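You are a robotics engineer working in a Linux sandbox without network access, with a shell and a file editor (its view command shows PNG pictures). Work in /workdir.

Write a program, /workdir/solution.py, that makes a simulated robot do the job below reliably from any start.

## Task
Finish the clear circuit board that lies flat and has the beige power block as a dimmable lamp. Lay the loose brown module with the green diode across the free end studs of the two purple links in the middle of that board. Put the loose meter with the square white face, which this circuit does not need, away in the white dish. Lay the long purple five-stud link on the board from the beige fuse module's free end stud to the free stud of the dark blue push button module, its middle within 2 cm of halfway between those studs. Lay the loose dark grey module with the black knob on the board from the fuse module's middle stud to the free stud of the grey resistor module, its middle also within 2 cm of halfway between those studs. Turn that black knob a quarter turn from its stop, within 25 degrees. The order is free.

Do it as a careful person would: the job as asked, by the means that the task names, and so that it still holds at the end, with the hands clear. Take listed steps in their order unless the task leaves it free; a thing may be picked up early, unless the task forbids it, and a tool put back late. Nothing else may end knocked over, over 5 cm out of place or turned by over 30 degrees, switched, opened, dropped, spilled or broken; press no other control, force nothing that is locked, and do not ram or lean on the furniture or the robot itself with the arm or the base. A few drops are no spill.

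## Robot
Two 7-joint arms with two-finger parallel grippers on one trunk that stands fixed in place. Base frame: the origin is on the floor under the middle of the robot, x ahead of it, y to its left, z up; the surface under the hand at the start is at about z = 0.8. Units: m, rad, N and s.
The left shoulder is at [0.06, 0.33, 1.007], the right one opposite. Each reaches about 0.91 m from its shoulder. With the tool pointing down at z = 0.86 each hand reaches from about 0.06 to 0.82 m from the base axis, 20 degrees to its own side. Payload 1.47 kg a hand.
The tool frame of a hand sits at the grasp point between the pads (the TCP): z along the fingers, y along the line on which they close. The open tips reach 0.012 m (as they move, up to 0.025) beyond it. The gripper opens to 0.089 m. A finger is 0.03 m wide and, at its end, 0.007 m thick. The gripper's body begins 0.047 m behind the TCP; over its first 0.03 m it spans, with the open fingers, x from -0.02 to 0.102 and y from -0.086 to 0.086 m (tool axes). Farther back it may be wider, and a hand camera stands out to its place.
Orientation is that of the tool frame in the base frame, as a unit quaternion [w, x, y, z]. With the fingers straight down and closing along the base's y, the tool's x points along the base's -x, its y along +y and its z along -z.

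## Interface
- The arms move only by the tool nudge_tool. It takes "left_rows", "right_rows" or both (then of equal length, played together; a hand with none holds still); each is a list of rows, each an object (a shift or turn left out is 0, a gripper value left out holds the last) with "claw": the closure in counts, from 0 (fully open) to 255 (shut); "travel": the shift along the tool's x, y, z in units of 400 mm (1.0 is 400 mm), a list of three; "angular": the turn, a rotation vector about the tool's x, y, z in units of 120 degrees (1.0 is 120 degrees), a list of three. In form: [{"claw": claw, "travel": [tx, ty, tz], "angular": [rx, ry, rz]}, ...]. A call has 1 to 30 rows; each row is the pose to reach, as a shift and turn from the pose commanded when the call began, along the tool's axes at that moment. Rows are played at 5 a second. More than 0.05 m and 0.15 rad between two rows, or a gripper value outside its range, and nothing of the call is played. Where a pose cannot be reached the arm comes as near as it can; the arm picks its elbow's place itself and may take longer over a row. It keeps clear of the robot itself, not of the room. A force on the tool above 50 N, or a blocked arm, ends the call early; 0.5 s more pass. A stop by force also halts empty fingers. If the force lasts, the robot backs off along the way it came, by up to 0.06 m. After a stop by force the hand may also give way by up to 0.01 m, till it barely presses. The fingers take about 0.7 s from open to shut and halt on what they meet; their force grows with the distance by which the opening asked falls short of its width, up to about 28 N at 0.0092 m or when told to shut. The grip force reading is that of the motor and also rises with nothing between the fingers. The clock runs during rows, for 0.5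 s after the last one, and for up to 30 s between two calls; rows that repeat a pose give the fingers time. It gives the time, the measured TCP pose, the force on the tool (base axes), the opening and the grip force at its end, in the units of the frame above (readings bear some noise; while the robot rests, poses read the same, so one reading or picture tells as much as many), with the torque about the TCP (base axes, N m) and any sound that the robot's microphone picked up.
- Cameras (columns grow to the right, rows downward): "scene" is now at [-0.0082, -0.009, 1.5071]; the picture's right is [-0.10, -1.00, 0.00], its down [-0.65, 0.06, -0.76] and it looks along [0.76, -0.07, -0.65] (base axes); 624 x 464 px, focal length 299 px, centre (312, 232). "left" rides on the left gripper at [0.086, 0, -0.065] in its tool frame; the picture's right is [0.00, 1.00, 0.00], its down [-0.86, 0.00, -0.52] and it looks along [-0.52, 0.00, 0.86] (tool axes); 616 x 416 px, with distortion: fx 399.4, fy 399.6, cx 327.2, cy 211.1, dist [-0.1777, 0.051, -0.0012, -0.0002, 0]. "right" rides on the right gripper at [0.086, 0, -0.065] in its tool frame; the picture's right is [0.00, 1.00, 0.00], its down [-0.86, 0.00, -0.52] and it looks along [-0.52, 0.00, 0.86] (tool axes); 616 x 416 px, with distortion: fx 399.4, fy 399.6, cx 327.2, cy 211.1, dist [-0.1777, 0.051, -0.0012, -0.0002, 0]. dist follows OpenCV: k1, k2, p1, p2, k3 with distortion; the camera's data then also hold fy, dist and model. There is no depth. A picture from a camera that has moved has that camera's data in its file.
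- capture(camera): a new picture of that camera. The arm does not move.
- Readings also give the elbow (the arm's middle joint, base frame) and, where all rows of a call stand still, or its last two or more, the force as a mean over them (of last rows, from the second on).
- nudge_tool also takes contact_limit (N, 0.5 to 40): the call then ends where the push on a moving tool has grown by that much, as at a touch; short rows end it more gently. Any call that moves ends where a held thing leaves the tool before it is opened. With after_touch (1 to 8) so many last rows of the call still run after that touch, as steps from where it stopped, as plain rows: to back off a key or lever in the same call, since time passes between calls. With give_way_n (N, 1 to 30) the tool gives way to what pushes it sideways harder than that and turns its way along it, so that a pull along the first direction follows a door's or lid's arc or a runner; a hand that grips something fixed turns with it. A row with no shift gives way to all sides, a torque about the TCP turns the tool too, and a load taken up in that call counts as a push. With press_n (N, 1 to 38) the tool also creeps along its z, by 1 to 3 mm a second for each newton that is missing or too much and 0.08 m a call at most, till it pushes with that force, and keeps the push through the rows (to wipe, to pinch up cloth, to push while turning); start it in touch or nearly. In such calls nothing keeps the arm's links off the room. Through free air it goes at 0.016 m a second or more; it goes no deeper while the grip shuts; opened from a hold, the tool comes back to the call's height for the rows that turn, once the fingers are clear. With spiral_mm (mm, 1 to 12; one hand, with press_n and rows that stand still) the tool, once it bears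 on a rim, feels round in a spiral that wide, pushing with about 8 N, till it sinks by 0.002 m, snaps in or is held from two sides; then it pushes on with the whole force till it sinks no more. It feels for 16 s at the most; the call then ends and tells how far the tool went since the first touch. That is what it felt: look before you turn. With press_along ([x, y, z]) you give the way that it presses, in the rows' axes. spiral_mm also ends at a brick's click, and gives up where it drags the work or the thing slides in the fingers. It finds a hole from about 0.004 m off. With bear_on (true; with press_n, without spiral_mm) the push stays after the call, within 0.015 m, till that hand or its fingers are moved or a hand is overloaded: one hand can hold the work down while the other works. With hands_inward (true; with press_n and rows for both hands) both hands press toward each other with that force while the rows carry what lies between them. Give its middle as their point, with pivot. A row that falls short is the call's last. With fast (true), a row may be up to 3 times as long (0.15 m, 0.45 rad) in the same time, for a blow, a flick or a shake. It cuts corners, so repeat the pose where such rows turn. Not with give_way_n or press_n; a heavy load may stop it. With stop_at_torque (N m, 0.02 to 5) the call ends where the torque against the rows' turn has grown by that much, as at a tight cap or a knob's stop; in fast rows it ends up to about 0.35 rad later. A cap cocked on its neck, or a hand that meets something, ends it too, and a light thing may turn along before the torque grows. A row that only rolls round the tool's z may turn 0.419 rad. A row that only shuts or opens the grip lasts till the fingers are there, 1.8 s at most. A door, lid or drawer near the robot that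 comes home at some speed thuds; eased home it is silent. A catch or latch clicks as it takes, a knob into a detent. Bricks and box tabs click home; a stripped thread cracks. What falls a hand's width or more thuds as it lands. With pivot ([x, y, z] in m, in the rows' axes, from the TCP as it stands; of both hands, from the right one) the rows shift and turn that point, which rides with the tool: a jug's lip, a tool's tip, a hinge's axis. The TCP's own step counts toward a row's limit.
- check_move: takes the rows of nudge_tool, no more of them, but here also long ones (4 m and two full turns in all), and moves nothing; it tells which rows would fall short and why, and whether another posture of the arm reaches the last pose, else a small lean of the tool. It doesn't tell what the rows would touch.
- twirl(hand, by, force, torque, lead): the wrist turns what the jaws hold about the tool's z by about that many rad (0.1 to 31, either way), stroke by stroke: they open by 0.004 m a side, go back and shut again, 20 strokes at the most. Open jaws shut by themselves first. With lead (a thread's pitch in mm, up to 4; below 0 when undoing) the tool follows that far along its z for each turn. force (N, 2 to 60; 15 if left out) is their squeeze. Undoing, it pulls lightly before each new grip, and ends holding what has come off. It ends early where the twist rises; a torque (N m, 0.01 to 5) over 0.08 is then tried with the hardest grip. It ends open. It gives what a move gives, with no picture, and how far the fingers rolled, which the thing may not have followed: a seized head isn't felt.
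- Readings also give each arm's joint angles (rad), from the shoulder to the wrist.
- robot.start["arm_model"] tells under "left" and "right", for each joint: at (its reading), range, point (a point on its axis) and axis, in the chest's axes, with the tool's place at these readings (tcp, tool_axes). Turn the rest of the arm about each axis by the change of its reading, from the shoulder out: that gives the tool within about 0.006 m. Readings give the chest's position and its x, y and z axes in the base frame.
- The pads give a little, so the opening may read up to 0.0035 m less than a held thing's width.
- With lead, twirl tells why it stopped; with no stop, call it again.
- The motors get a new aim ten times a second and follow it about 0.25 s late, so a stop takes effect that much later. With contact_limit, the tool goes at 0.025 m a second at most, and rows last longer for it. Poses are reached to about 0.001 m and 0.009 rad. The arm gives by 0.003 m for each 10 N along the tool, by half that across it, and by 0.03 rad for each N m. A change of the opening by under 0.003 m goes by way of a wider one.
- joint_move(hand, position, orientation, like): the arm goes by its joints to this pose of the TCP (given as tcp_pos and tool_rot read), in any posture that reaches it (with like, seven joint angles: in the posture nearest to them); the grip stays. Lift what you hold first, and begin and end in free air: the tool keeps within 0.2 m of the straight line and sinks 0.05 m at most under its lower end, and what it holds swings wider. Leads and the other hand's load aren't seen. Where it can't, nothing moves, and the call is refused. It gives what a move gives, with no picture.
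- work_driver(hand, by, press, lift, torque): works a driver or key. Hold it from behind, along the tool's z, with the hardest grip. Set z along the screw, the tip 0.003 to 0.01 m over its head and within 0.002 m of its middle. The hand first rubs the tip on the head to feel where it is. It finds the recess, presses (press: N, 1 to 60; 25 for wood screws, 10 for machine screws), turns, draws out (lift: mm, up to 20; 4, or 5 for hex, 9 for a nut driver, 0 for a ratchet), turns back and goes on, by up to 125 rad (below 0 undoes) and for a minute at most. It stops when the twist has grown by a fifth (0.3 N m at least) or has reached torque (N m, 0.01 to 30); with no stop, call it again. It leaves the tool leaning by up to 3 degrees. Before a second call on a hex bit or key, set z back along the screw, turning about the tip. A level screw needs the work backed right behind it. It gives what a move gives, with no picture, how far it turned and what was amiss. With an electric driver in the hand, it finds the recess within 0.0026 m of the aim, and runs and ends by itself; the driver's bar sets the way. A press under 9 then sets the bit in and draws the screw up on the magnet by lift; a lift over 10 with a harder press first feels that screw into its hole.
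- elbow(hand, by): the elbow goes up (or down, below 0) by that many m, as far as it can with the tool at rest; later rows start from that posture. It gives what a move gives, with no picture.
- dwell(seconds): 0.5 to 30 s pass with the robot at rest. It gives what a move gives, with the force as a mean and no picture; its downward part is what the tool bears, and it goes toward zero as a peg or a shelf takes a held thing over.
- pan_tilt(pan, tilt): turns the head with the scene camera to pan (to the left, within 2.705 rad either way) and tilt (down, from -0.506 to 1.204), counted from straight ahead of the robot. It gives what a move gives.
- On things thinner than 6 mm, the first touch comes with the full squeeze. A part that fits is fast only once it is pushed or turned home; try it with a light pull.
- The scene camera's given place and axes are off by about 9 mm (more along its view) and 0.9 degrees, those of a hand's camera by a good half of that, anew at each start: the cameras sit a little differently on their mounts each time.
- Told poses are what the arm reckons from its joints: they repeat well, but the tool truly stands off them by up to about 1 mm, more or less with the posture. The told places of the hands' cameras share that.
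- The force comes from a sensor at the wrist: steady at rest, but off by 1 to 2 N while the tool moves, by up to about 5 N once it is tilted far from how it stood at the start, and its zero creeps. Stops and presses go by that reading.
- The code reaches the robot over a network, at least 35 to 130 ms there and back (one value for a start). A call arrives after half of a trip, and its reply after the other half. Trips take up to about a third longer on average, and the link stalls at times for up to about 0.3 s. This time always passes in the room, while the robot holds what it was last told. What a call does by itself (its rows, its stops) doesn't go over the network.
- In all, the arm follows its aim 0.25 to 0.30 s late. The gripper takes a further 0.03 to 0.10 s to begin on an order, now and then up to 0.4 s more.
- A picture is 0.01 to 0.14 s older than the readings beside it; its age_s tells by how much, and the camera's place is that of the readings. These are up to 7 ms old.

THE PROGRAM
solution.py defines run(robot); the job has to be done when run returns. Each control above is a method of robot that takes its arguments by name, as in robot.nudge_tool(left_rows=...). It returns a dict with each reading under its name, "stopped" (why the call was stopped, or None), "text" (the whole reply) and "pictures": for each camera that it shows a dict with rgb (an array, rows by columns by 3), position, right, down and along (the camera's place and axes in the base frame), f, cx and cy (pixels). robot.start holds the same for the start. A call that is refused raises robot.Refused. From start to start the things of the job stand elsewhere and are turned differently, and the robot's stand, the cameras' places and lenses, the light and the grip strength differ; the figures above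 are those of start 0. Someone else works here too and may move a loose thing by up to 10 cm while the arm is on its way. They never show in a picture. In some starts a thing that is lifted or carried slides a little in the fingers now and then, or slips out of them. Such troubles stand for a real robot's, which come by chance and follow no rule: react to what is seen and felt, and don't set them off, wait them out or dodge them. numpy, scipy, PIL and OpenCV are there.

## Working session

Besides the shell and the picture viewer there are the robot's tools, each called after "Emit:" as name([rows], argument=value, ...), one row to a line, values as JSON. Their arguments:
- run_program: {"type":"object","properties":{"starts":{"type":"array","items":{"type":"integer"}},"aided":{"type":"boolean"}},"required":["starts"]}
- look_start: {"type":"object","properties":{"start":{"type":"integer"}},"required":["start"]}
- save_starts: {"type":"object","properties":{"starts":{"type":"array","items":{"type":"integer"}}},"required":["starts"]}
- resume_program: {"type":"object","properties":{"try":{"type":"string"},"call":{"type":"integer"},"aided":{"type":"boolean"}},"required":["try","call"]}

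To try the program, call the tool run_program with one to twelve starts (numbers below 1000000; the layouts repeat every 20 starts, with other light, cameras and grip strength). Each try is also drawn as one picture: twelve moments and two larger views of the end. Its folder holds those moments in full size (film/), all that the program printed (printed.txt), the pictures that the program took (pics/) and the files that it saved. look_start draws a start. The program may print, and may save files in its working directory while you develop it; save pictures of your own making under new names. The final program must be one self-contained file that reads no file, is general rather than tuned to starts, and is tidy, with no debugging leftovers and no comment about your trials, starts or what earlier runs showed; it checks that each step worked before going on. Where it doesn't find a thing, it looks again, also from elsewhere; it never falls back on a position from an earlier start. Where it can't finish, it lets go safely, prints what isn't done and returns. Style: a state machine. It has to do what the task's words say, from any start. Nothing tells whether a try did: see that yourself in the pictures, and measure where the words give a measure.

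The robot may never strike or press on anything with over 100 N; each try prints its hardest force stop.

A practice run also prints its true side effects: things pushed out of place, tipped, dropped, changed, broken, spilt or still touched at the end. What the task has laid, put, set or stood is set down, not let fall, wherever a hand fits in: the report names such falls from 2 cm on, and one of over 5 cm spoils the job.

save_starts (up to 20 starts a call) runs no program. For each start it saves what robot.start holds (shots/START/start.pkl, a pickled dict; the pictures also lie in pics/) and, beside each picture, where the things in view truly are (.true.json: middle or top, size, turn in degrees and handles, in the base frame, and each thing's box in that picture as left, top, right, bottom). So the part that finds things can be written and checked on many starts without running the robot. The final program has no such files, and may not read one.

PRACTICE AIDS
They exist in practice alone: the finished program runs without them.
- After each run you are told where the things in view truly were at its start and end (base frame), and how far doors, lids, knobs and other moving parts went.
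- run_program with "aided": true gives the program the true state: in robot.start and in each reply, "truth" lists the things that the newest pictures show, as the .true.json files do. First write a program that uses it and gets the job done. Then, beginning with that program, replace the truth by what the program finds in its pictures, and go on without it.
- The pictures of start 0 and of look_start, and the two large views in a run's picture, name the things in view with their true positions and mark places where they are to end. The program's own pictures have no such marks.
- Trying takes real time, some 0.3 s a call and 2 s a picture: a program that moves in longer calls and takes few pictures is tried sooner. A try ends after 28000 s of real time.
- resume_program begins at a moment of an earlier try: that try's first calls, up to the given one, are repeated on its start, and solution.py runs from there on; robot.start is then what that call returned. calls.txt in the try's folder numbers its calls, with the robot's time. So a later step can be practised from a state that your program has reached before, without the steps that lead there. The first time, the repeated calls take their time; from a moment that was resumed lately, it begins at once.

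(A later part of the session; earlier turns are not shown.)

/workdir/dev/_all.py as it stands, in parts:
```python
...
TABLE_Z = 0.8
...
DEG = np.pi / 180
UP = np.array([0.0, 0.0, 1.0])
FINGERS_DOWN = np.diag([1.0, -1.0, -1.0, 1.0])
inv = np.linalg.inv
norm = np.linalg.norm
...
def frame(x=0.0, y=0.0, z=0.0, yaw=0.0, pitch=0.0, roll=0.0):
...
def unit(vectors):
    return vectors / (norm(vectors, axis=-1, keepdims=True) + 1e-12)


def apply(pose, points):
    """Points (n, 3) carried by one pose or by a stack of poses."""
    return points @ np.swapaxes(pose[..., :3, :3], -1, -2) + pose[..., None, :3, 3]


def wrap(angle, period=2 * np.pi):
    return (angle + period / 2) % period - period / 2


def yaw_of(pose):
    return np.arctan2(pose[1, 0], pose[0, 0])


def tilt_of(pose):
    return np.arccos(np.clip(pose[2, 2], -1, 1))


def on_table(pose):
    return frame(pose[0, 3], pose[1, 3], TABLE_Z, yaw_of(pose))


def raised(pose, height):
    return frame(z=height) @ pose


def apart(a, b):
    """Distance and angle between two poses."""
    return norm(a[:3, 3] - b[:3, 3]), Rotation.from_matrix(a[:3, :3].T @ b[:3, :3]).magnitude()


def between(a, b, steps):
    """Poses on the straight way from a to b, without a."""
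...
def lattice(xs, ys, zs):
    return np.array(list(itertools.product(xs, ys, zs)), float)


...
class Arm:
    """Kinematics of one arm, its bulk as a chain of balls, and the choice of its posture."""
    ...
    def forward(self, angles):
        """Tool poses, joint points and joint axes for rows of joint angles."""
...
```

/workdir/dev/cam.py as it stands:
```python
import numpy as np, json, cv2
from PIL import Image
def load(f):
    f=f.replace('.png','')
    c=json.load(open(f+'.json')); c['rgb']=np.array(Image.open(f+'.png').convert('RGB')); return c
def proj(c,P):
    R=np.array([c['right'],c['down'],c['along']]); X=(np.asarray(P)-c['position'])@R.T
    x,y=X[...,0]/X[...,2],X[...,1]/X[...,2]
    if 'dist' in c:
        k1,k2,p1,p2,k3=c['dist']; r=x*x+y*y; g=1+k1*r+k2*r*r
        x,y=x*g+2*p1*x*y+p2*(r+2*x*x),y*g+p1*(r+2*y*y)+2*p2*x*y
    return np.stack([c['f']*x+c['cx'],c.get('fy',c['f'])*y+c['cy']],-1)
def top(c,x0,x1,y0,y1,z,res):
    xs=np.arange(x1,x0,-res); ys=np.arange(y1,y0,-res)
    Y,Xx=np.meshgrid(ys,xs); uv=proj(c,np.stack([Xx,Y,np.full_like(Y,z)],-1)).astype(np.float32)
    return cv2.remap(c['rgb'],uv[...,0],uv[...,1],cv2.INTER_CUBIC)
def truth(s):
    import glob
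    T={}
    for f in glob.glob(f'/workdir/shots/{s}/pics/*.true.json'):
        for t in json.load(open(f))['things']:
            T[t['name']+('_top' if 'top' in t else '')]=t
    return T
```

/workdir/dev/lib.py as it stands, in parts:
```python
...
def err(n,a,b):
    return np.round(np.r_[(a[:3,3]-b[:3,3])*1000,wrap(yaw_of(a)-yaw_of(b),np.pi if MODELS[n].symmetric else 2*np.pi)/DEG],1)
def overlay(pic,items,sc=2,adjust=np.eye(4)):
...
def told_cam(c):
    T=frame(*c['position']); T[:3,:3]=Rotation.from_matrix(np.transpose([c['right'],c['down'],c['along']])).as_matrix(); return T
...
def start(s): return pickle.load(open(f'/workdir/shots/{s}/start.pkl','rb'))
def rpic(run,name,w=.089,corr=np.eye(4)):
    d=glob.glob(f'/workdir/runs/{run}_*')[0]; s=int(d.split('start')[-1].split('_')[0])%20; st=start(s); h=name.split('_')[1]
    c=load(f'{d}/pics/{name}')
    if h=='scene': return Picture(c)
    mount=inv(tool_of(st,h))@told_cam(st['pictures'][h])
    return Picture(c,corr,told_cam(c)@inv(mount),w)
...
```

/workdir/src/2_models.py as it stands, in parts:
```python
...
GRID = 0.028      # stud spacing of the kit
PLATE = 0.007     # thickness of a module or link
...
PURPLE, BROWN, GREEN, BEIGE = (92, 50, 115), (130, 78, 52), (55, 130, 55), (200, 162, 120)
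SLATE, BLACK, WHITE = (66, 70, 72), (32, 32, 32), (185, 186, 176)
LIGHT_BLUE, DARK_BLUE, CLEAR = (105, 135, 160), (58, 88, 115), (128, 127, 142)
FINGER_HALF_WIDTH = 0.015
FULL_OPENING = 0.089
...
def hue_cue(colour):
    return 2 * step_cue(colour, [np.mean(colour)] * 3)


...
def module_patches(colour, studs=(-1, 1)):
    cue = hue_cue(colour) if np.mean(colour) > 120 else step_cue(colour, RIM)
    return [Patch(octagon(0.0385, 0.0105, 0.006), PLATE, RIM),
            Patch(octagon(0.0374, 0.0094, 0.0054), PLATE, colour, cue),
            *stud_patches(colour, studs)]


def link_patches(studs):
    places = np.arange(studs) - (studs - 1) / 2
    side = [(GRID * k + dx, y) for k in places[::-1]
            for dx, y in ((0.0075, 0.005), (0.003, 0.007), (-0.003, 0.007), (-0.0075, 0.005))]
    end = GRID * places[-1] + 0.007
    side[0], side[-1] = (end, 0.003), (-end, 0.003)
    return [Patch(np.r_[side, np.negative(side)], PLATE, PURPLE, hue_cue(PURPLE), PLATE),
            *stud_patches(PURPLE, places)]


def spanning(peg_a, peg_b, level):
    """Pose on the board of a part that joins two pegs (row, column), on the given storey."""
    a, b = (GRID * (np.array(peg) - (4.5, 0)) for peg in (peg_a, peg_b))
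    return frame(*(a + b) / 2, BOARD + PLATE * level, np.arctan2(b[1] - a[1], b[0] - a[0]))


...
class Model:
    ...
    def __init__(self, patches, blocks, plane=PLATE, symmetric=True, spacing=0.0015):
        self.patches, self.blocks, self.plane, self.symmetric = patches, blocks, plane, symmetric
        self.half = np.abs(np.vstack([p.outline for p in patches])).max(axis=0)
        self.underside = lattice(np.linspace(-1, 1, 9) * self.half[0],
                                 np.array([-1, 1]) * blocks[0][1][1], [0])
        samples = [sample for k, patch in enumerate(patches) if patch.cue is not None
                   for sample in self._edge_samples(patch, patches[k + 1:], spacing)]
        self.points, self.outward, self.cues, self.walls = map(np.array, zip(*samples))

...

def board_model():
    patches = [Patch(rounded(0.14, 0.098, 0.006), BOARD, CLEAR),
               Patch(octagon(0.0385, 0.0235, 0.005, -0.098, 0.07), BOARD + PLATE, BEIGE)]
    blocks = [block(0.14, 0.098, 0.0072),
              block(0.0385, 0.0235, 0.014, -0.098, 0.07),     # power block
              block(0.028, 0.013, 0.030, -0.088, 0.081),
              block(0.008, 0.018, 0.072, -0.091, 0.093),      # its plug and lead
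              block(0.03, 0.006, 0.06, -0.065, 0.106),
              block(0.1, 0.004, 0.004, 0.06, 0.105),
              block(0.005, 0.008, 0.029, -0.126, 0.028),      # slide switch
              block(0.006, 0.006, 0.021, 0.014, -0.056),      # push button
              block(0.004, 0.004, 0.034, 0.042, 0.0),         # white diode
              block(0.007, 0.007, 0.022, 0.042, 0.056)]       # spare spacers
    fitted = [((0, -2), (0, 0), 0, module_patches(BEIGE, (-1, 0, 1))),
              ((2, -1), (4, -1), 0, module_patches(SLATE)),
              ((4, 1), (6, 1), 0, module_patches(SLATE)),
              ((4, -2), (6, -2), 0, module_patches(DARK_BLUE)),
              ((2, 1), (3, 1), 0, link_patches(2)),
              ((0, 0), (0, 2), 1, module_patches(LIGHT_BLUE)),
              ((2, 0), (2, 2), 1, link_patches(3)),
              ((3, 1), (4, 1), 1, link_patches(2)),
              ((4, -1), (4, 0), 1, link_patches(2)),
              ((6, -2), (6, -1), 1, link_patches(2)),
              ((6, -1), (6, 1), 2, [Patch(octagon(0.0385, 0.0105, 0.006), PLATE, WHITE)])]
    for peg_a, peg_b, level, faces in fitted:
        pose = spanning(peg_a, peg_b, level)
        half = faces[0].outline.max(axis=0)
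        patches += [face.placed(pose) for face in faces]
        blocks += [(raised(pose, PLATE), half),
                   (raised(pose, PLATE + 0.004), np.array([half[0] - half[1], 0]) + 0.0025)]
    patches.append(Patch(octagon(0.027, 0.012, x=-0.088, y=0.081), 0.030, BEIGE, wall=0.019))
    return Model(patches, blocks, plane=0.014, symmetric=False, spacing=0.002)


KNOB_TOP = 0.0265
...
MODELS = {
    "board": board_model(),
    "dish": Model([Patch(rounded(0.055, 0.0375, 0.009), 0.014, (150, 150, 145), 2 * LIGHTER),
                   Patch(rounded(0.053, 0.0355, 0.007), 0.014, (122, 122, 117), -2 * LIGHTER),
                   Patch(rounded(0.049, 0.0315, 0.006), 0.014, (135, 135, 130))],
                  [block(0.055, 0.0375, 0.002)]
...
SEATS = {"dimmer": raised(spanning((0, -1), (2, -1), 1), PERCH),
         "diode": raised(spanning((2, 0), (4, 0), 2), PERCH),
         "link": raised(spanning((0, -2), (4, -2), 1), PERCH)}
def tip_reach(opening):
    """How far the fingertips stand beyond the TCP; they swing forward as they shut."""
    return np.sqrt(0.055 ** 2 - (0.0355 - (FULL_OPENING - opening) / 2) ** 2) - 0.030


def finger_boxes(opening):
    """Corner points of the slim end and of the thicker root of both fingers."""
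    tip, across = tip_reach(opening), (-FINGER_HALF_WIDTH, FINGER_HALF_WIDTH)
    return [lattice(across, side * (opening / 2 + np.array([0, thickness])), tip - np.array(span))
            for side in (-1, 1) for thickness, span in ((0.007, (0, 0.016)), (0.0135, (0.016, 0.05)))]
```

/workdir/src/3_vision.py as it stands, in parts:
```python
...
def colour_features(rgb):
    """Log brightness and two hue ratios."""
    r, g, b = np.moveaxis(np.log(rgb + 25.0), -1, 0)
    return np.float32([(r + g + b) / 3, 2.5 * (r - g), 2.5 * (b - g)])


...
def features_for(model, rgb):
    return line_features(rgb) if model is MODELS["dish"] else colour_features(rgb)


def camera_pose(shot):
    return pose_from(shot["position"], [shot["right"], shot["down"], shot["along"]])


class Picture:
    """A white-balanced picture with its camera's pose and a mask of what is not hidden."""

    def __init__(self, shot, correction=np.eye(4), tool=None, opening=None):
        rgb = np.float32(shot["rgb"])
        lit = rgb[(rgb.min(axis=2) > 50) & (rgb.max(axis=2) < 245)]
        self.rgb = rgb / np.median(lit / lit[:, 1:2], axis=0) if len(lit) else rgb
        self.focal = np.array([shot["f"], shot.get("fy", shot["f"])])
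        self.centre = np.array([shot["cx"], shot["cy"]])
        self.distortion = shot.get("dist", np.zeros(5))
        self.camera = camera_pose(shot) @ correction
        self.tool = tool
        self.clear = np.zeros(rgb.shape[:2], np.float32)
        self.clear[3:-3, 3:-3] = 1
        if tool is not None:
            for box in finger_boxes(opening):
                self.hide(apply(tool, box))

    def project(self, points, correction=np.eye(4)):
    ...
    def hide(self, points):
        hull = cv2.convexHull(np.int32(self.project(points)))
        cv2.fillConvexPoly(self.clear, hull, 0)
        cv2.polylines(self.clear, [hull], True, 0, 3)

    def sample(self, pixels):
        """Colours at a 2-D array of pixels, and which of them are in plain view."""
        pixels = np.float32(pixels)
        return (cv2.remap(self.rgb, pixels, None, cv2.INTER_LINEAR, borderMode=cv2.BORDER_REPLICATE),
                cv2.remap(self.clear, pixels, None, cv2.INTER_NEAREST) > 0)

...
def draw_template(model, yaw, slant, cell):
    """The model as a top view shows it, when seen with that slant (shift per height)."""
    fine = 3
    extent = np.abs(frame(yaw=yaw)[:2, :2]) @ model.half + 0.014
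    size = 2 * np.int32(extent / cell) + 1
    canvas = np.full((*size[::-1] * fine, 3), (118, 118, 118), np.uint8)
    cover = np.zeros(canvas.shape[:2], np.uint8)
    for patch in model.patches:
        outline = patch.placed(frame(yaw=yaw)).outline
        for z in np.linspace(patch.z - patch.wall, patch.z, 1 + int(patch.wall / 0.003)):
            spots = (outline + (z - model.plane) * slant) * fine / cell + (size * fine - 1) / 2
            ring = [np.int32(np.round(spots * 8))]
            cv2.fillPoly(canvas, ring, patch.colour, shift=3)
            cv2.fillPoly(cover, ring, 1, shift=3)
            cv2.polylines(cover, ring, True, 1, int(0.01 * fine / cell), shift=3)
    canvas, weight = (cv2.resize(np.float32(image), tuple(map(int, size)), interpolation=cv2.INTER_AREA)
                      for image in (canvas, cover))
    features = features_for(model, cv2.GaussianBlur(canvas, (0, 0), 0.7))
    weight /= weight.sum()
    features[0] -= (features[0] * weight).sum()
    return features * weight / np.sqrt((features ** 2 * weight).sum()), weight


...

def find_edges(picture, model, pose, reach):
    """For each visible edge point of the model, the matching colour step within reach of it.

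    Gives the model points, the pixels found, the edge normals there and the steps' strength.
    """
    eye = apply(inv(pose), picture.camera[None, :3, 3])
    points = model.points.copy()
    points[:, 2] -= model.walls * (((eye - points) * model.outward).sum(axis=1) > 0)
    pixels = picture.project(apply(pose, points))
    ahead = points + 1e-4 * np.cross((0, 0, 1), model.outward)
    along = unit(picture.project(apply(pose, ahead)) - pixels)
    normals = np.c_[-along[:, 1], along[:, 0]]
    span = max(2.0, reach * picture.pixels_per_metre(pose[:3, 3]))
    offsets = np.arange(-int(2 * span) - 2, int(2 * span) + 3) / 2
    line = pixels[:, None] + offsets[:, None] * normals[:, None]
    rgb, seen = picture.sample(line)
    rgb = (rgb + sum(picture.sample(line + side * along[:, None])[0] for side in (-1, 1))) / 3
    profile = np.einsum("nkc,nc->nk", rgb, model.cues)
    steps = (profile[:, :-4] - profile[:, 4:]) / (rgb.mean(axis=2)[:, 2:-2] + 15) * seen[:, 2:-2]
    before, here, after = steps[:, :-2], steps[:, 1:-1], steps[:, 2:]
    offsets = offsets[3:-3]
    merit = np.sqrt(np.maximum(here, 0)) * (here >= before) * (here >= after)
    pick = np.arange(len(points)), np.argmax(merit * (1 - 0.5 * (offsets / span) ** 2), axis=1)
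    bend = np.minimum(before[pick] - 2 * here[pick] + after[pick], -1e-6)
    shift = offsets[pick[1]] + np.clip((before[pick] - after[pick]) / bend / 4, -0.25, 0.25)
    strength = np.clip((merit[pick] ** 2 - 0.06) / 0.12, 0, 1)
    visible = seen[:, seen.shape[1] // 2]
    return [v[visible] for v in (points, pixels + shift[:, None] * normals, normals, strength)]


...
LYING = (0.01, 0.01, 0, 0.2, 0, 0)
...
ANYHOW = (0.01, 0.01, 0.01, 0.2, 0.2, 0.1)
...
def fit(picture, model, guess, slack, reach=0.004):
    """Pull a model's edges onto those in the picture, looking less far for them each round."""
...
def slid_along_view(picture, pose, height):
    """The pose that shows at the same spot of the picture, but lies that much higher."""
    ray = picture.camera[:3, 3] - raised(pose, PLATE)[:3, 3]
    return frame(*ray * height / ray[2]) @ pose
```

```bash
cd /workdir && python3 - <<'EOF'
s=open('src/3_vision.py').read()
a=s.index('    features = features_for(model, cv2.GaussianBlur'); b=s.index('def find_edges')
s=s[:a]+'''    return features_for(model, cv2.GaussianBlur(canvas, (0, 0), 0.7)), weight / weight.sum()


def correlate(view, seen, template, weight):
    """Normalised correlation of a template with a view, over the part of it that is in sight."""
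    share = np.maximum(cv2.filter2D(seen, -1, weight), 1e-3)

    def mean(image, kernel=1):
        return cv2.filter2D(image * seen, -1, kernel * weight) / share

    view_level, template_level = mean(view[0]), mean(1, template[0])
    match = sum(map(mean, view, template)) - view_level * template_level
    view_spread = np.maximum(mean((view ** 2).sum(axis=0)) - view_level ** 2, 0) + 0.07 ** 2
    template_spread = np.maximum(mean(1, (template ** 2).sum(axis=0)) - template_level ** 2, 1e-3)
    return match / np.sqrt(view_spread * template_spread) * share ** 0.25 * (share > 0.3)


def search(picture, model, middle, radius, count=4):
    """The best matches (score, pose) of a model lying level within a square about a point."""
    cell = max(0.0015, radius / 180, model.half[0] / 45)
    plane = TABLE_Z + model.plane
    cells = int((radius + model.half[0]) / cell)
    fine = (np.arange(4 * cells) - 0.5) * cell / 2 - cells * cell
    xs, ys = np.meshgrid(middle[0] + fine, middle[1] + fine)
    rgb, seen = picture.sample(picture.project(np.stack([xs, ys, np.full_like(xs, plane)], -1)))
    view = features_for(model, cv2.resize(rgb, None, fx=0.5, fy=0.5, interpolation=cv2.INTER_AREA))
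    seen = cv2.erode(np.float32(seen[::2, ::2]), None)
    eye = picture.camera[:3, 3]
    slant = np.clip((middle[:2] - eye[:2]) / (eye[2] - plane), -1, 1)
    step = (5 if model.half[0] > 0.05 else 10) * DEG
    best, best_yaw = np.zeros_like(seen), np.zeros_like(seen)
    for yaw in np.arange(0, model.period - 1e-6, step):
        score = correlate(view, seen, *draw_template(model, yaw, slant, cell))
        best_yaw[score > best] = yaw
        best = np.maximum(best, score)
    within = np.zeros(best.shape, np.uint8)
    border = int(model.half[0] / cell)
    within[border:-border, border:-border] = 1
    matches = []
    for _ in range(count):
        _, score, _, (column, row) = cv2.minMaxLoc(best, within)
        x, y = middle[:2] + (np.array([column, row]) - cells) * cell
        matches.append((score, frame(x, y, TABLE_Z, best_yaw[row, column])))
        cv2.circle(best, (column, row), int(0.015 / cell), 0, -1)
    return [match for match in matches if match[0] > 0.35]


'''+s[b:]
s=s.replace('''def __init__(self, shot, correction=np.eye(4), tool=None, opening=None):''','''def __init__(self, shot, correction=np.eye(4)):''')
s=s.replace('''        self.tool = tool
''','').replace('''        if tool is not None:
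            for box in finger_boxes(opening):
                self.hide(apply(tool, box))
''','')
s+='''def best_fit(picture, model, guesses, slack):
    sightings = [fit(picture, model, guess, slack) for guess in guesses]
    return max(sightings, key=lambda sighting: sighting.support * sighting.visible ** 0.25)


def brightness(picture, pose, points):
    """Log brightness at a 2-D array of points given in a thing's own axes."""
    return colour_features(picture.sample(picture.project(apply(pose, points)))[0])[0]


def plus_end_first(picture, pose):
    """The diode's pose, turned if need be so that its plus sign and its label are where they belong."""
    ink = np.r_[lattice(np.linspace(0.006, 0.012, 5), (-0.0015, 0, 0.0015), [PLATE]),
                lattice((-0.018, -0.0175, -0.017), (-0.0032, 0.0032), [PLATE])]
    return max((pose, pose @ frame(yaw=np.pi)), key=lambda way: brightness(picture, way, ink[None]).sum())


def knob_angle(picture, pose):
    """How far the knob's white pointer stands clockwise from the module's axis; None if unseen."""
    angles = np.arange(120) * 3 * DEG
    rays = np.c_[np.cos(angles), -np.sin(angles), np.zeros_like(angles)]
    spokes = rays[:, None] * np.linspace(0.0015, 0.0055, 9)[:, None]
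    beside = 0.0013 * np.cross(rays, UP)[:, None]
    contrasts = []
    for shift in lattice(*[np.linspace(-0.0009, 0.0009, 5)] * 2, [KNOB_TOP]):
        line, left, right = (brightness(picture, pose, spokes + shift + side * beside) for side in (0, -1, 1))
        contrasts.append((line - np.maximum(left, right)).mean(axis=1) * (1 - 150 * norm(shift[:2])))
    contrast = np.max(contrasts, axis=0)
    if contrast.max() < 0.08:
        return None
    return wrap(angles[contrast.argmax()] - 70 * DEG, np.pi) + 70 * DEG


'''
open('src/3_vision.py','w').write(s)
s=open('src/2_models.py').read()
s=s.replace("self.patches, self.blocks, self.plane, self.symmetric = patches, blocks, plane, symmetric","self.patches, self.blocks, self.plane = patches, blocks, plane\n        self.period = np.pi if symmetric else 2 * np.pi")
s=s.replace("hue_cue(PURPLE), PLATE),","hue_cue(PURPLE), 0.003),")
s=s.replace('''def board_model():
''','''FITTED = [(spanning((0, -2), (0, 0), 0), module_patches(BEIGE, (-1, 0, 1))),    # fuse
          (spanning((2, -1), (4, -1), 0), module_patches(SLATE)),               # resistors
          (spanning((4, 1), (6, 1), 0), module_patches(SLATE)),
          (spanning((4, -2), (6, -2), 0), module_patches(DARK_BLUE)),           # push button
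          (spanning((2, 1), (3, 1), 0), link_patches(2)),
          (spanning((0, 0), (0, 2), 1), module_patches(LIGHT_BLUE)),            # slide switch
          (spanning((2, 0), (2, 2), 1), link_patches(3)),
          (spanning((3, 1), (4, 1), 1), link_patches(2)),
          (spanning((4, -1), (4, 0), 1), link_patches(2)),
          (spanning((6, -2), (6, -1), 1), link_patches(2)),
          (spanning((6, -1), (6, 1), 2), module_patches(WHITE)[:1])]            # white diode


def board_model():
''')
a=s.index("    fitted = [((0, -2)"); b=s.index("        half = faces[0]")
s=s[:a]+"    for pose, faces in FITTED:\n"+s[b:]
a=s.index('def finger_boxes')
s=s[:a]+'''def finger_boxes(opening, samples=2):
    """Points on the slim end and on the thicker root of both fingers."""
    tip, across = tip_reach(opening), FINGER_HALF_WIDTH * np.linspace(-1, 1, samples)
    return [lattice(across, side * (opening / 2 + np.array([0, thickness])), tip - np.array(span))
            for side in (-1, 1) for thickness, span in ((0.007, (0, 0.016)), (0.0135, (0.016, 0.05)))]


def hand_outline(opening):
    """Points on the fingers, their knuckles and the underside of the gripper and its camera."""
    return np.vstack([*finger_boxes(opening, 7),
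                      lattice((-0.018, 0, 0.018), np.linspace(-1, 1, 7) * (opening / 2 + 0.03), [-0.025]),
                      lattice((-0.03, 0, 0.03), np.linspace(-0.086, 0.086, 9), [-0.047]),
                      lattice((0.06, 0.08, 0.102), (-0.025, 0, 0.025), [-0.047])])


'''
open('src/2_models.py','w').write(s)
s=open('dev/lib.py').read()
s=s.replace("np.pi if MODELS[n].symmetric else 2*np.pi","MODELS[n].period")
a=s.index("    mount=inv(tool_of"); b=s.index("def six")
s=s[:a]+'''    p=Picture(c,corr); p.tool=told_cam(c)@inv(CAMERA_MOUNT)
    for box in finger_boxes(w): p.hide(apply(p.tool,box))
    return p
'''+s[b:]
open('dev/lib.py','w').write(s)
EOF
cat > src/5_bench.py <<'EOF'
# ---------------------------------------------------------------- what is known of the bench

LEAST_SCORE = {"board": 0.35, "dish": 0.68}
QUARTER_TURN = np.pi / 2


def alike(a, b, distance, angle, period=np.pi):
    return norm(a[:2, 3] - b[:2, 3]) < distance and abs(wrap(yaw_of(a) - yaw_of(b), period)) < angle


class Bench:
    """Where each thing was last seen, and how the knob stood."""

    def __init__(self):
        self.poses = {}
        self.knob = None

    def gap(self, points, without=None):
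        """The least distance of each set of points from the known things."""
        least = np.full(points.shape[:-2], np.inf)
        for name, pose in self.poses.items():
            for top, half in MODELS[name].blocks if name != without else ():
                x, y, z = np.moveaxis(apply(inv(pose @ top), points), -1, 0)
                outside = np.maximum(np.maximum(np.abs(x) - half[0], np.abs(y) - half[1]), z)
                least = np.minimum(least, outside.min(axis=-1))
        return least

    def is_bare(self, name, pose, margin=0.0):
        """Whether the thing would lie on the table alone there."""
        return self.gap(apply(on_table(pose), MODELS[name].underside), name) > margin

    def matches(self, picture, name, near, radius):
        """Likely places of a thing in a picture, leaving out the parts that are fixed to the board."""
        loose_part = name not in ("board", "dish")
        taken = [self.poses["board"] @ pose for pose, _ in FITTED] if loose_part else []
        return [(score, pose) for score, pose in search(picture, MODELS[name], near[:2, 3], radius)
                if score > LEAST_SCORE.get(name, 0.5)
                and not any(alike(pose, other, 0.012, 15 * DEG) for other in taken)]

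    def refine(self, picture, name, match):
        """The exact pose for a match, which may lie on the table, on its seat or anyhow on other things."""
        model = MODELS[name]
        lying = fit(picture, model, match, LYING)
        if name in ("board", "dish") or self.is_bare(name, lying.pose):
            return lying
        guesses = [slid_along_view(picture, match, height) for height in np.arange(0.002, 0.025, 0.005)]
        free = best_fit(picture, model, guesses, ANYHOW)
        home = self.homes(name)[0]
        seated = fit(picture, model, slid_along_view(picture, match, home[2, 3] - TABLE_Z), LYING)
        at_home = alike(seated.pose, home, 0.02, 30 * DEG) and seated.support > free.support - 0.08
        return seated if at_home else free

    def locate(self, picture, name, near, radius):
        """Look for a thing in a hand camera's picture and note its pose. Tells whether it was seen."""
        found = [(score, self.refine(picture, name, match))
                 for score, match in self.matches(picture, name, near, radius)]
        found = [(score + sighting.support, sighting.pose) for score, sighting in found
                 if name == "dish" or sighting.support > 0.45 and sighting.visible > 0.55]
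        if not found:
            return False
        _, pose = max(found, key=lambda item: item[0])
        self.poses[name] = plus_end_first(picture, pose) if name == "diode" else pose
        if name == "dimmer" and (angle := knob_angle(picture, pose)) is not None:
            self.knob = angle
        return True

    def homes(self, name):
        """The poses in which a part may end."""
        if name == "meter":
            home = raised(self.poses["dish"], 0.002)
        else:
            home = self.poses["board"] @ SEATS[name]
        return [home @ frame(yaw=yaw) for yaw in np.arange(0, 2 * np.pi, MODELS[name].period)]

    def spare_spots(self, name, near):
        """Free places beside the board, handy for both arms, where a part can wait for a new grip."""
        spots = [self.poses["board"] @ frame(x, y)
                 for x, y, _ in lattice(np.arange(-0.26, 0, 0.03), np.arange(-0.24, 0.25, 0.03), [0])]
        around = lattice(*[np.linspace(-1, 1, 9) * MODELS[name].half[0]] * 2, [0])
        free = [spot for spot in spots if self.gap(apply(spot, around), name) > 0.015]
        free.sort(key=lambda spot: norm(spot[:2, 3] - (0.55, 0)) + 0.3 * norm(spot[:2, 3] - near[:2, 3]))
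        return free[:12:4]

    def is_home(self, name):
        if name not in self.poses or base_of(name) not in self.poses:
            return False
        offset = inv(self.homes(name)[0]) @ self.poses[name]
        if name == "meter":
            corners = apply(offset, MODELS[name].underside)
            return bool((np.abs(corners) < (0.053, 0.035, 0.01)).all())
        return bool((np.abs(offset[:3, 3]) < (0.004, 0.0025, 0.005)).all() and tilt_of(offset) < 7 * DEG
                    and abs(wrap(yaw_of(offset), MODELS[name].period)) < 4 * DEG)

    def knob_is_set(self):
        return self.knob is not None and abs(self.knob - QUARTER_TURN) < 16 * DEG


def base_of(name):
    return "dish" if name == "meter" else "board"


EOF
cat > src/6_hand.py <<'EOF'
# ---------------------------------------------------------------- the hands

CAMERA_MOUNT = frame(0.086, 0, -0.065, yaw=np.pi / 2, roll=-31.13 * DEG)
TRAVEL_UNIT, TURN_UNIT = 0.4, 120 * DEG
HOVER = 0.04           # height of a hand over its working pose, before and after the work
CLEARANCE = 0.007


class Setback(Exception):
    """A step did not work out."""


def claw_count(opening):
    return int(np.clip(round(255 * (1 - opening / FULL_OPENING)), 0, 255))


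def routes(start, goal):
    """Lists of tool poses from start to goal: straight, bowed to a side, or over the top."""
    turn = wrap(yaw_of(goal) - yaw_of(start))
    swings = turn, turn - np.copysign(2 * np.pi, turn)
    for level, bow, swing in itertools.product((0, 0.12, 0.18), (0, 0.06, -0.06, 0.11, -0.11), swings):
        first, last = (raised(pose, max(0, TABLE_Z + level - pose[2, 3])) for pose in (start, goal))
        way = last[:3, 3] - first[:3, 3]
        steps = 1 + int(max(np.hypot(norm(way), 2.5 * bow) / 0.08, abs(swing) / 1.4))
        poses = between(first, frame(yaw=-swing) @ last, steps)
        for pose, share in zip(poses, np.arange(1, steps + 1) / steps):
            pose[:] = frame(yaw=share * swing) @ pose
            pose[:3, 3] = first[:3, 3] + share * way + bow * np.sin(np.pi * share) * unit(np.cross(UP, way))
        yield [first][:int(first[2, 3] > start[2, 3])] + list(poses) + [goal][:int(last[2, 3] > goal[2, 3])]


class Hand:
    """One arm with its gripper and camera."""

    def __init__(self, robot, name, bench):
        self.robot, self.name, self.bench = robot, name, bench
        self.arm = Arm(robot.start, name)
        self.rest_pose = frame(0.36, 0.22 * self.arm.side, 1.05) @ FINGERS_DOWN
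        self.others = np.zeros((1, 3)), np.zeros(1)       # balls of the other arm at rest
        self.rest_angles = self.arm.postures(self.rest_pose[None], self.others)[0]
        self.correction = np.eye(4)
        self.load = None        # name of the part in the fingers
        self.grip = None        # its pose in the tool's axes
        self.note(robot.start)

    def note(self, reply):
        w, x, y, z = reply[f"{self.name}_tool_rot"]
        self.pose = frame(*reply[f"{self.name}_tcp_pos"])
        self.pose[:3, :3] = Rotation.from_quat([x, y, z, w]).as_matrix()
        self.angles = np.array(reply[f"{self.name}_joint angles"])
        self.opening = reply[f"{self.name}_width"]
        self.force = np.array(reply[f"{self.name}_contact_force"])
        if self.load and self.opening < 0.005:
            raise Setback(f"the {self.load} slipped out of the fingers")
        return reply["stopped"]

    def picture(self):
        shot = self.robot.capture(camera=self.name)["pictures"][self.name]
        self.pose = camera_pose(shot) @ inv(CAMERA_MOUNT)
        picture = Picture(shot, self.correction)
        for box in finger_boxes(self.opening):
            picture.hide(apply(self.pose, box))
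        return picture

    def play(self, rows, **options):
        return self.note(self.robot.nudge_tool(**{f"{self.name}_rows": rows}, **options))

    def open_to(self, opening):
        if abs(opening - self.opening) > 0.003:
            self.play([{"claw": claw_count(opening)}])

    def glide(self, goal, step=0.015, **options):
        """A short straight move. Gives the reason if it was stopped."""
        distance, angle = apart(self.pose, goal)
        steps = min(29, 1 + int(max(distance / step, angle / 0.1)))
        rows = [{"travel": (pose[:3, 3] / TRAVEL_UNIT).tolist(),
                 "angular": (Rotation.from_matrix(pose[:3, :3]).as_rotvec() / TURN_UNIT).tolist()}
                for pose in between(np.eye(4), inv(self.pose) @ goal, steps)]
        return self.play(rows + rows[-1:], **options)

    def rise(self, height=HOVER):
        if stopped := self.glide(raised(self.pose, height), step=0.008):
            raise Setback(stopped)

    def swing_to(self, pose, angles):
        x, y, z, w = Rotation.from_matrix(pose[:3, :3]).as_quat()
        reply = self.robot.joint_move(hand=self.name, position=pose[:3, 3].tolist(),
                                      orientation=[w, x, y, z], like=angles.tolist())
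        if stopped := self.note(reply):
            raise Setback(stopped)

    def outline(self):
        points = hand_outline(self.opening)
        return np.r_[points, apply(self.grip, MODELS[self.load].underside)] if self.load else points

    def postures_along(self, route):
        """Joint angles for each pose of a route, or None if the arm can't go that way freely."""
        postures = [self.angles]
        for pose in route:
            (angles,), (cost,) = self.arm.postures(pose[None], self.others, postures[-1])
            if np.isinf(cost):
                return None
            postures.append(angles)
        sweep = np.vstack([np.linspace(a, b, 10) for a, b in zip(postures, postures[1:])])
        points = apply(self.arm.forward(sweep)[0], self.outline())
        gaps = np.minimum(self.bench.gap(points, self.load), points[..., 2].min(axis=1) - TABLE_Z - 0.02)
        return postures[1:] if gaps.min() > min(CLEARANCE, gaps[0], gaps[-1]) - 0.001 else None

    def travel(self, goal):
        """Go through free air to a pose, round or over whatever lies on the bench."""
        if max(apart(self.pose, goal)) < 0.02:
            self.glide(goal)
            return
        for route in routes(self.pose, goal):
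            if postures := self.postures_along(route):
                for pose, angles in zip(route, postures):
                    self.swing_to(pose, angles)
                return
        raise Setback(f"the {self.name} arm has no free way")

    def costs(self, tools):
        """How awkward each tool pose of an array is for this arm; infinite if out of reach."""
        return self.arm.postures(tools.reshape(-1, 4, 4), self.others)[1].reshape(tools.shape[:-2])

    def work_costs(self, tools, opening, part):
        """The same for poses down among the things, where the fingers need room too."""
        points = apply(tools, hand_outline(opening))
        gaps = np.where(points[..., 2].min(axis=-1) > TABLE_Z, self.bench.gap(points, part), -1)
        costs = np.full(gaps.shape, np.inf)
        free = gaps > 0.0004
        costs[free] = self.costs(raised(tools[free], HOVER)) + 500 * np.maximum(0.003 - gaps[free], 0)
        return costs


EOF
cat > src/7_plan.py <<'EOF'
# ---------------------------------------------------------------- choosing grips and views

# Where a part can be pinched: place along it, turn of the fingers, width, height of the tips, cost.
PINCHES = {"dimmer": [(0, 0, 0.021, 0.0015, 0)],
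           "diode": [(0, 0, 0.021, 0.0015, 0)] + [(x, 0, 0.021, 0.0015, 0.6) for x in (-0.018, 0.018)],
           "link": [(k * GRID, 0, 0.014, 0.0015, 0.3 * k * k) for k in (-2, -1, 0, 1, 2)],
           "meter": [(0, 0, 0.029, 0.007, 0), (0, np.pi / 2, 0.0367, 0.012, 0.6)]}
PITCHES = DEG * np.array([0, -10, 10, -20, 20, -30, 30, -40, 40])
# Ways to come at a part less than squarely, with their cost; shutting the fingers squares it.
ASKEW = ([(np.eye(4), 0), (frame(z=0.002), 1.0)]
         + [(frame(z=0.0017, roll=side * 6 * DEG), 1.5) for side in (-1, 1)]
         + [(frame(yaw=side * turn * DEG), turn / 15) for side in (-1, 1) for turn in (25, 45)])
RELEASE_PLAY = 0.005
DETOUR_COST = 2.5      # for setting a part down in between
CLOSE_VIEW, WIDE_VIEW = frame(z=-0.12), frame(x=0.08, z=-0.21)    # the tool, seen from what it looks at


@dataclass
class Plan:
    hand: Hand
    tool: np.ndarray            # where the fingers shut, in the part's axes
    opening: float
    width: float
    grip: np.ndarray = None     # the part in the tool's axes, once held


def pinch_pose(turn, pitch, width, height):
    """The tool pinching at the origin, leaning along the part, with its lowest corner at a height."""
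    corner = FINGER_HALF_WIDTH * np.sign(pitch)
    tool = frame(pitch=pitch) @ FINGERS_DOWN
    bite, lowest = apply(tool, np.array([(corner * min(abs(pitch) / 0.6, 0.85), 0, tip_reach(width)),
                                         (corner, 0, tip_reach(width))]))
    return frame(yaw=turn) @ frame(-bite[0], 0, height - lowest[2]) @ tool


def destinations(bench, name, near, may_finish):
    """Poses where a part can be set down, with their costs: at home, or on a spare spot."""
    homes = bench.homes(name) if may_finish else []
    options = [(home, 0.0) for home in homes]
    for rank, spot in enumerate(bench.spare_spots(name, near)):
        for turn in np.arange(-1, 3) * np.pi / 2:
            yaw = yaw_of(bench.homes(name)[0]) - yaw_of(spot) + turn
            cost = DETOUR_COST + 0.3 * rank + 0.4 * abs(wrap(turn, MODELS[name].period))
            options.append((spot @ frame(yaw=yaw), cost))
    poses, costs = zip(*options)
    return np.array(poses), np.array(costs), len(homes)


def plan_pick(hands, bench, name, goals, goal_costs):
    """The hand and grip that take a part most easily to one of the goals."""
    best, least = None, np.inf
    askew, askew_costs = map(np.array, zip(*ASKEW))
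    for hand, (place, turn, width, height, cost) in itertools.product(hands, PINCHES[name]):
        ways = list(itertools.product((turn, turn + np.pi), PITCHES))
        holds = np.array([pinch_pose(*way, width, height) for way in ways])
        costs = cost + np.array([abs(pitch) * 3 + pitch ** 2 * 3 for _, pitch in ways])
        placing = hand.work_costs(goals @ frame(place) @ holds[:, None], width + RELEASE_PLAY, name)
        costs += (placing + goal_costs).min(axis=1)
        for (skew, skew_cost), (play, play_cost) in itertools.product(ASKEW, ((0.014, 0), (0.007, 0.7))):
            usable = np.flatnonzero(costs + skew_cost + play_cost < least)
            if not len(usable):
                continue
            opening = (width + 2 * FINGER_HALF_WIDTH * abs(skew[1, 0])) / skew[0, 0] + play
            tools = frame(place) @ skew @ holds[usable]
            totals = (costs[usable] + skew_cost + play_cost
                      + hand.work_costs(bench.poses[name] @ tools, opening, name))
            k = totals.argmin()
            if totals[k] < least:
                best, least = Plan(hand, tools[k], opening, width, inv(frame(place) @ holds[usable[k]])), totals[k]
    if best is None:
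        raise Setback(f"no hand can get a grip on the {name}")
    return best


def plan_knob(hands, bench):
    """The hand and its turn that leave the most room for twisting the knob."""
    tools = np.array([pinch_pose(turn, 0, 0.014, 0.016) for turn in np.arange(8) * np.pi / 4])
    sweep = np.array([frame(yaw=turn) for turn in np.linspace(-0.3, 1.9, 12)])
    costs = np.array([hand.work_costs(bench.poses["dimmer"] @ tools[:, None] @ sweep, 0.03, "dimmer").max(axis=1)
                      for hand in hands]) + 0.3 * np.abs(tools[:, 1, 0])
    if np.isinf(costs.min()):
        return None
    which, way = np.unravel_index(costs.argmin(), costs.shape)
    return Plan(hands[which], tools[way], 0.03, 0.014)


def vantage(hand, point, view, spins=(0,)):
    """The easiest tool pose that looks at a point on the table, and its cost."""
    x, y = point[:2] - hand.arm.shoulder[:2]
    ways = list(itertools.product(DEG * np.array([0, 15, 30, 45]), DEG * np.array([0, -45, 45, -90, 90])))
    tools = np.array([frame(*point[:2], TABLE_Z + 0.01, np.arctan2(y, x), -lean) @ FINGERS_DOWN
                      @ frame(yaw=turn) @ view for lean, turn in ways])
    spun = tools[:, None] @ np.array([frame(yaw=spin) for spin in spins])
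    roomy = hand.bench.gap(apply(spun, hand_outline(FULL_OPENING))) > 0.015
    costs = (np.where(roomy, hand.costs(spun), np.inf).max(axis=1)
             + [lean + 0.3 * abs(turn) for lean, turn in ways])
    return tools[costs.argmin()], costs.min()


EOF
```

```text
(no output)
```

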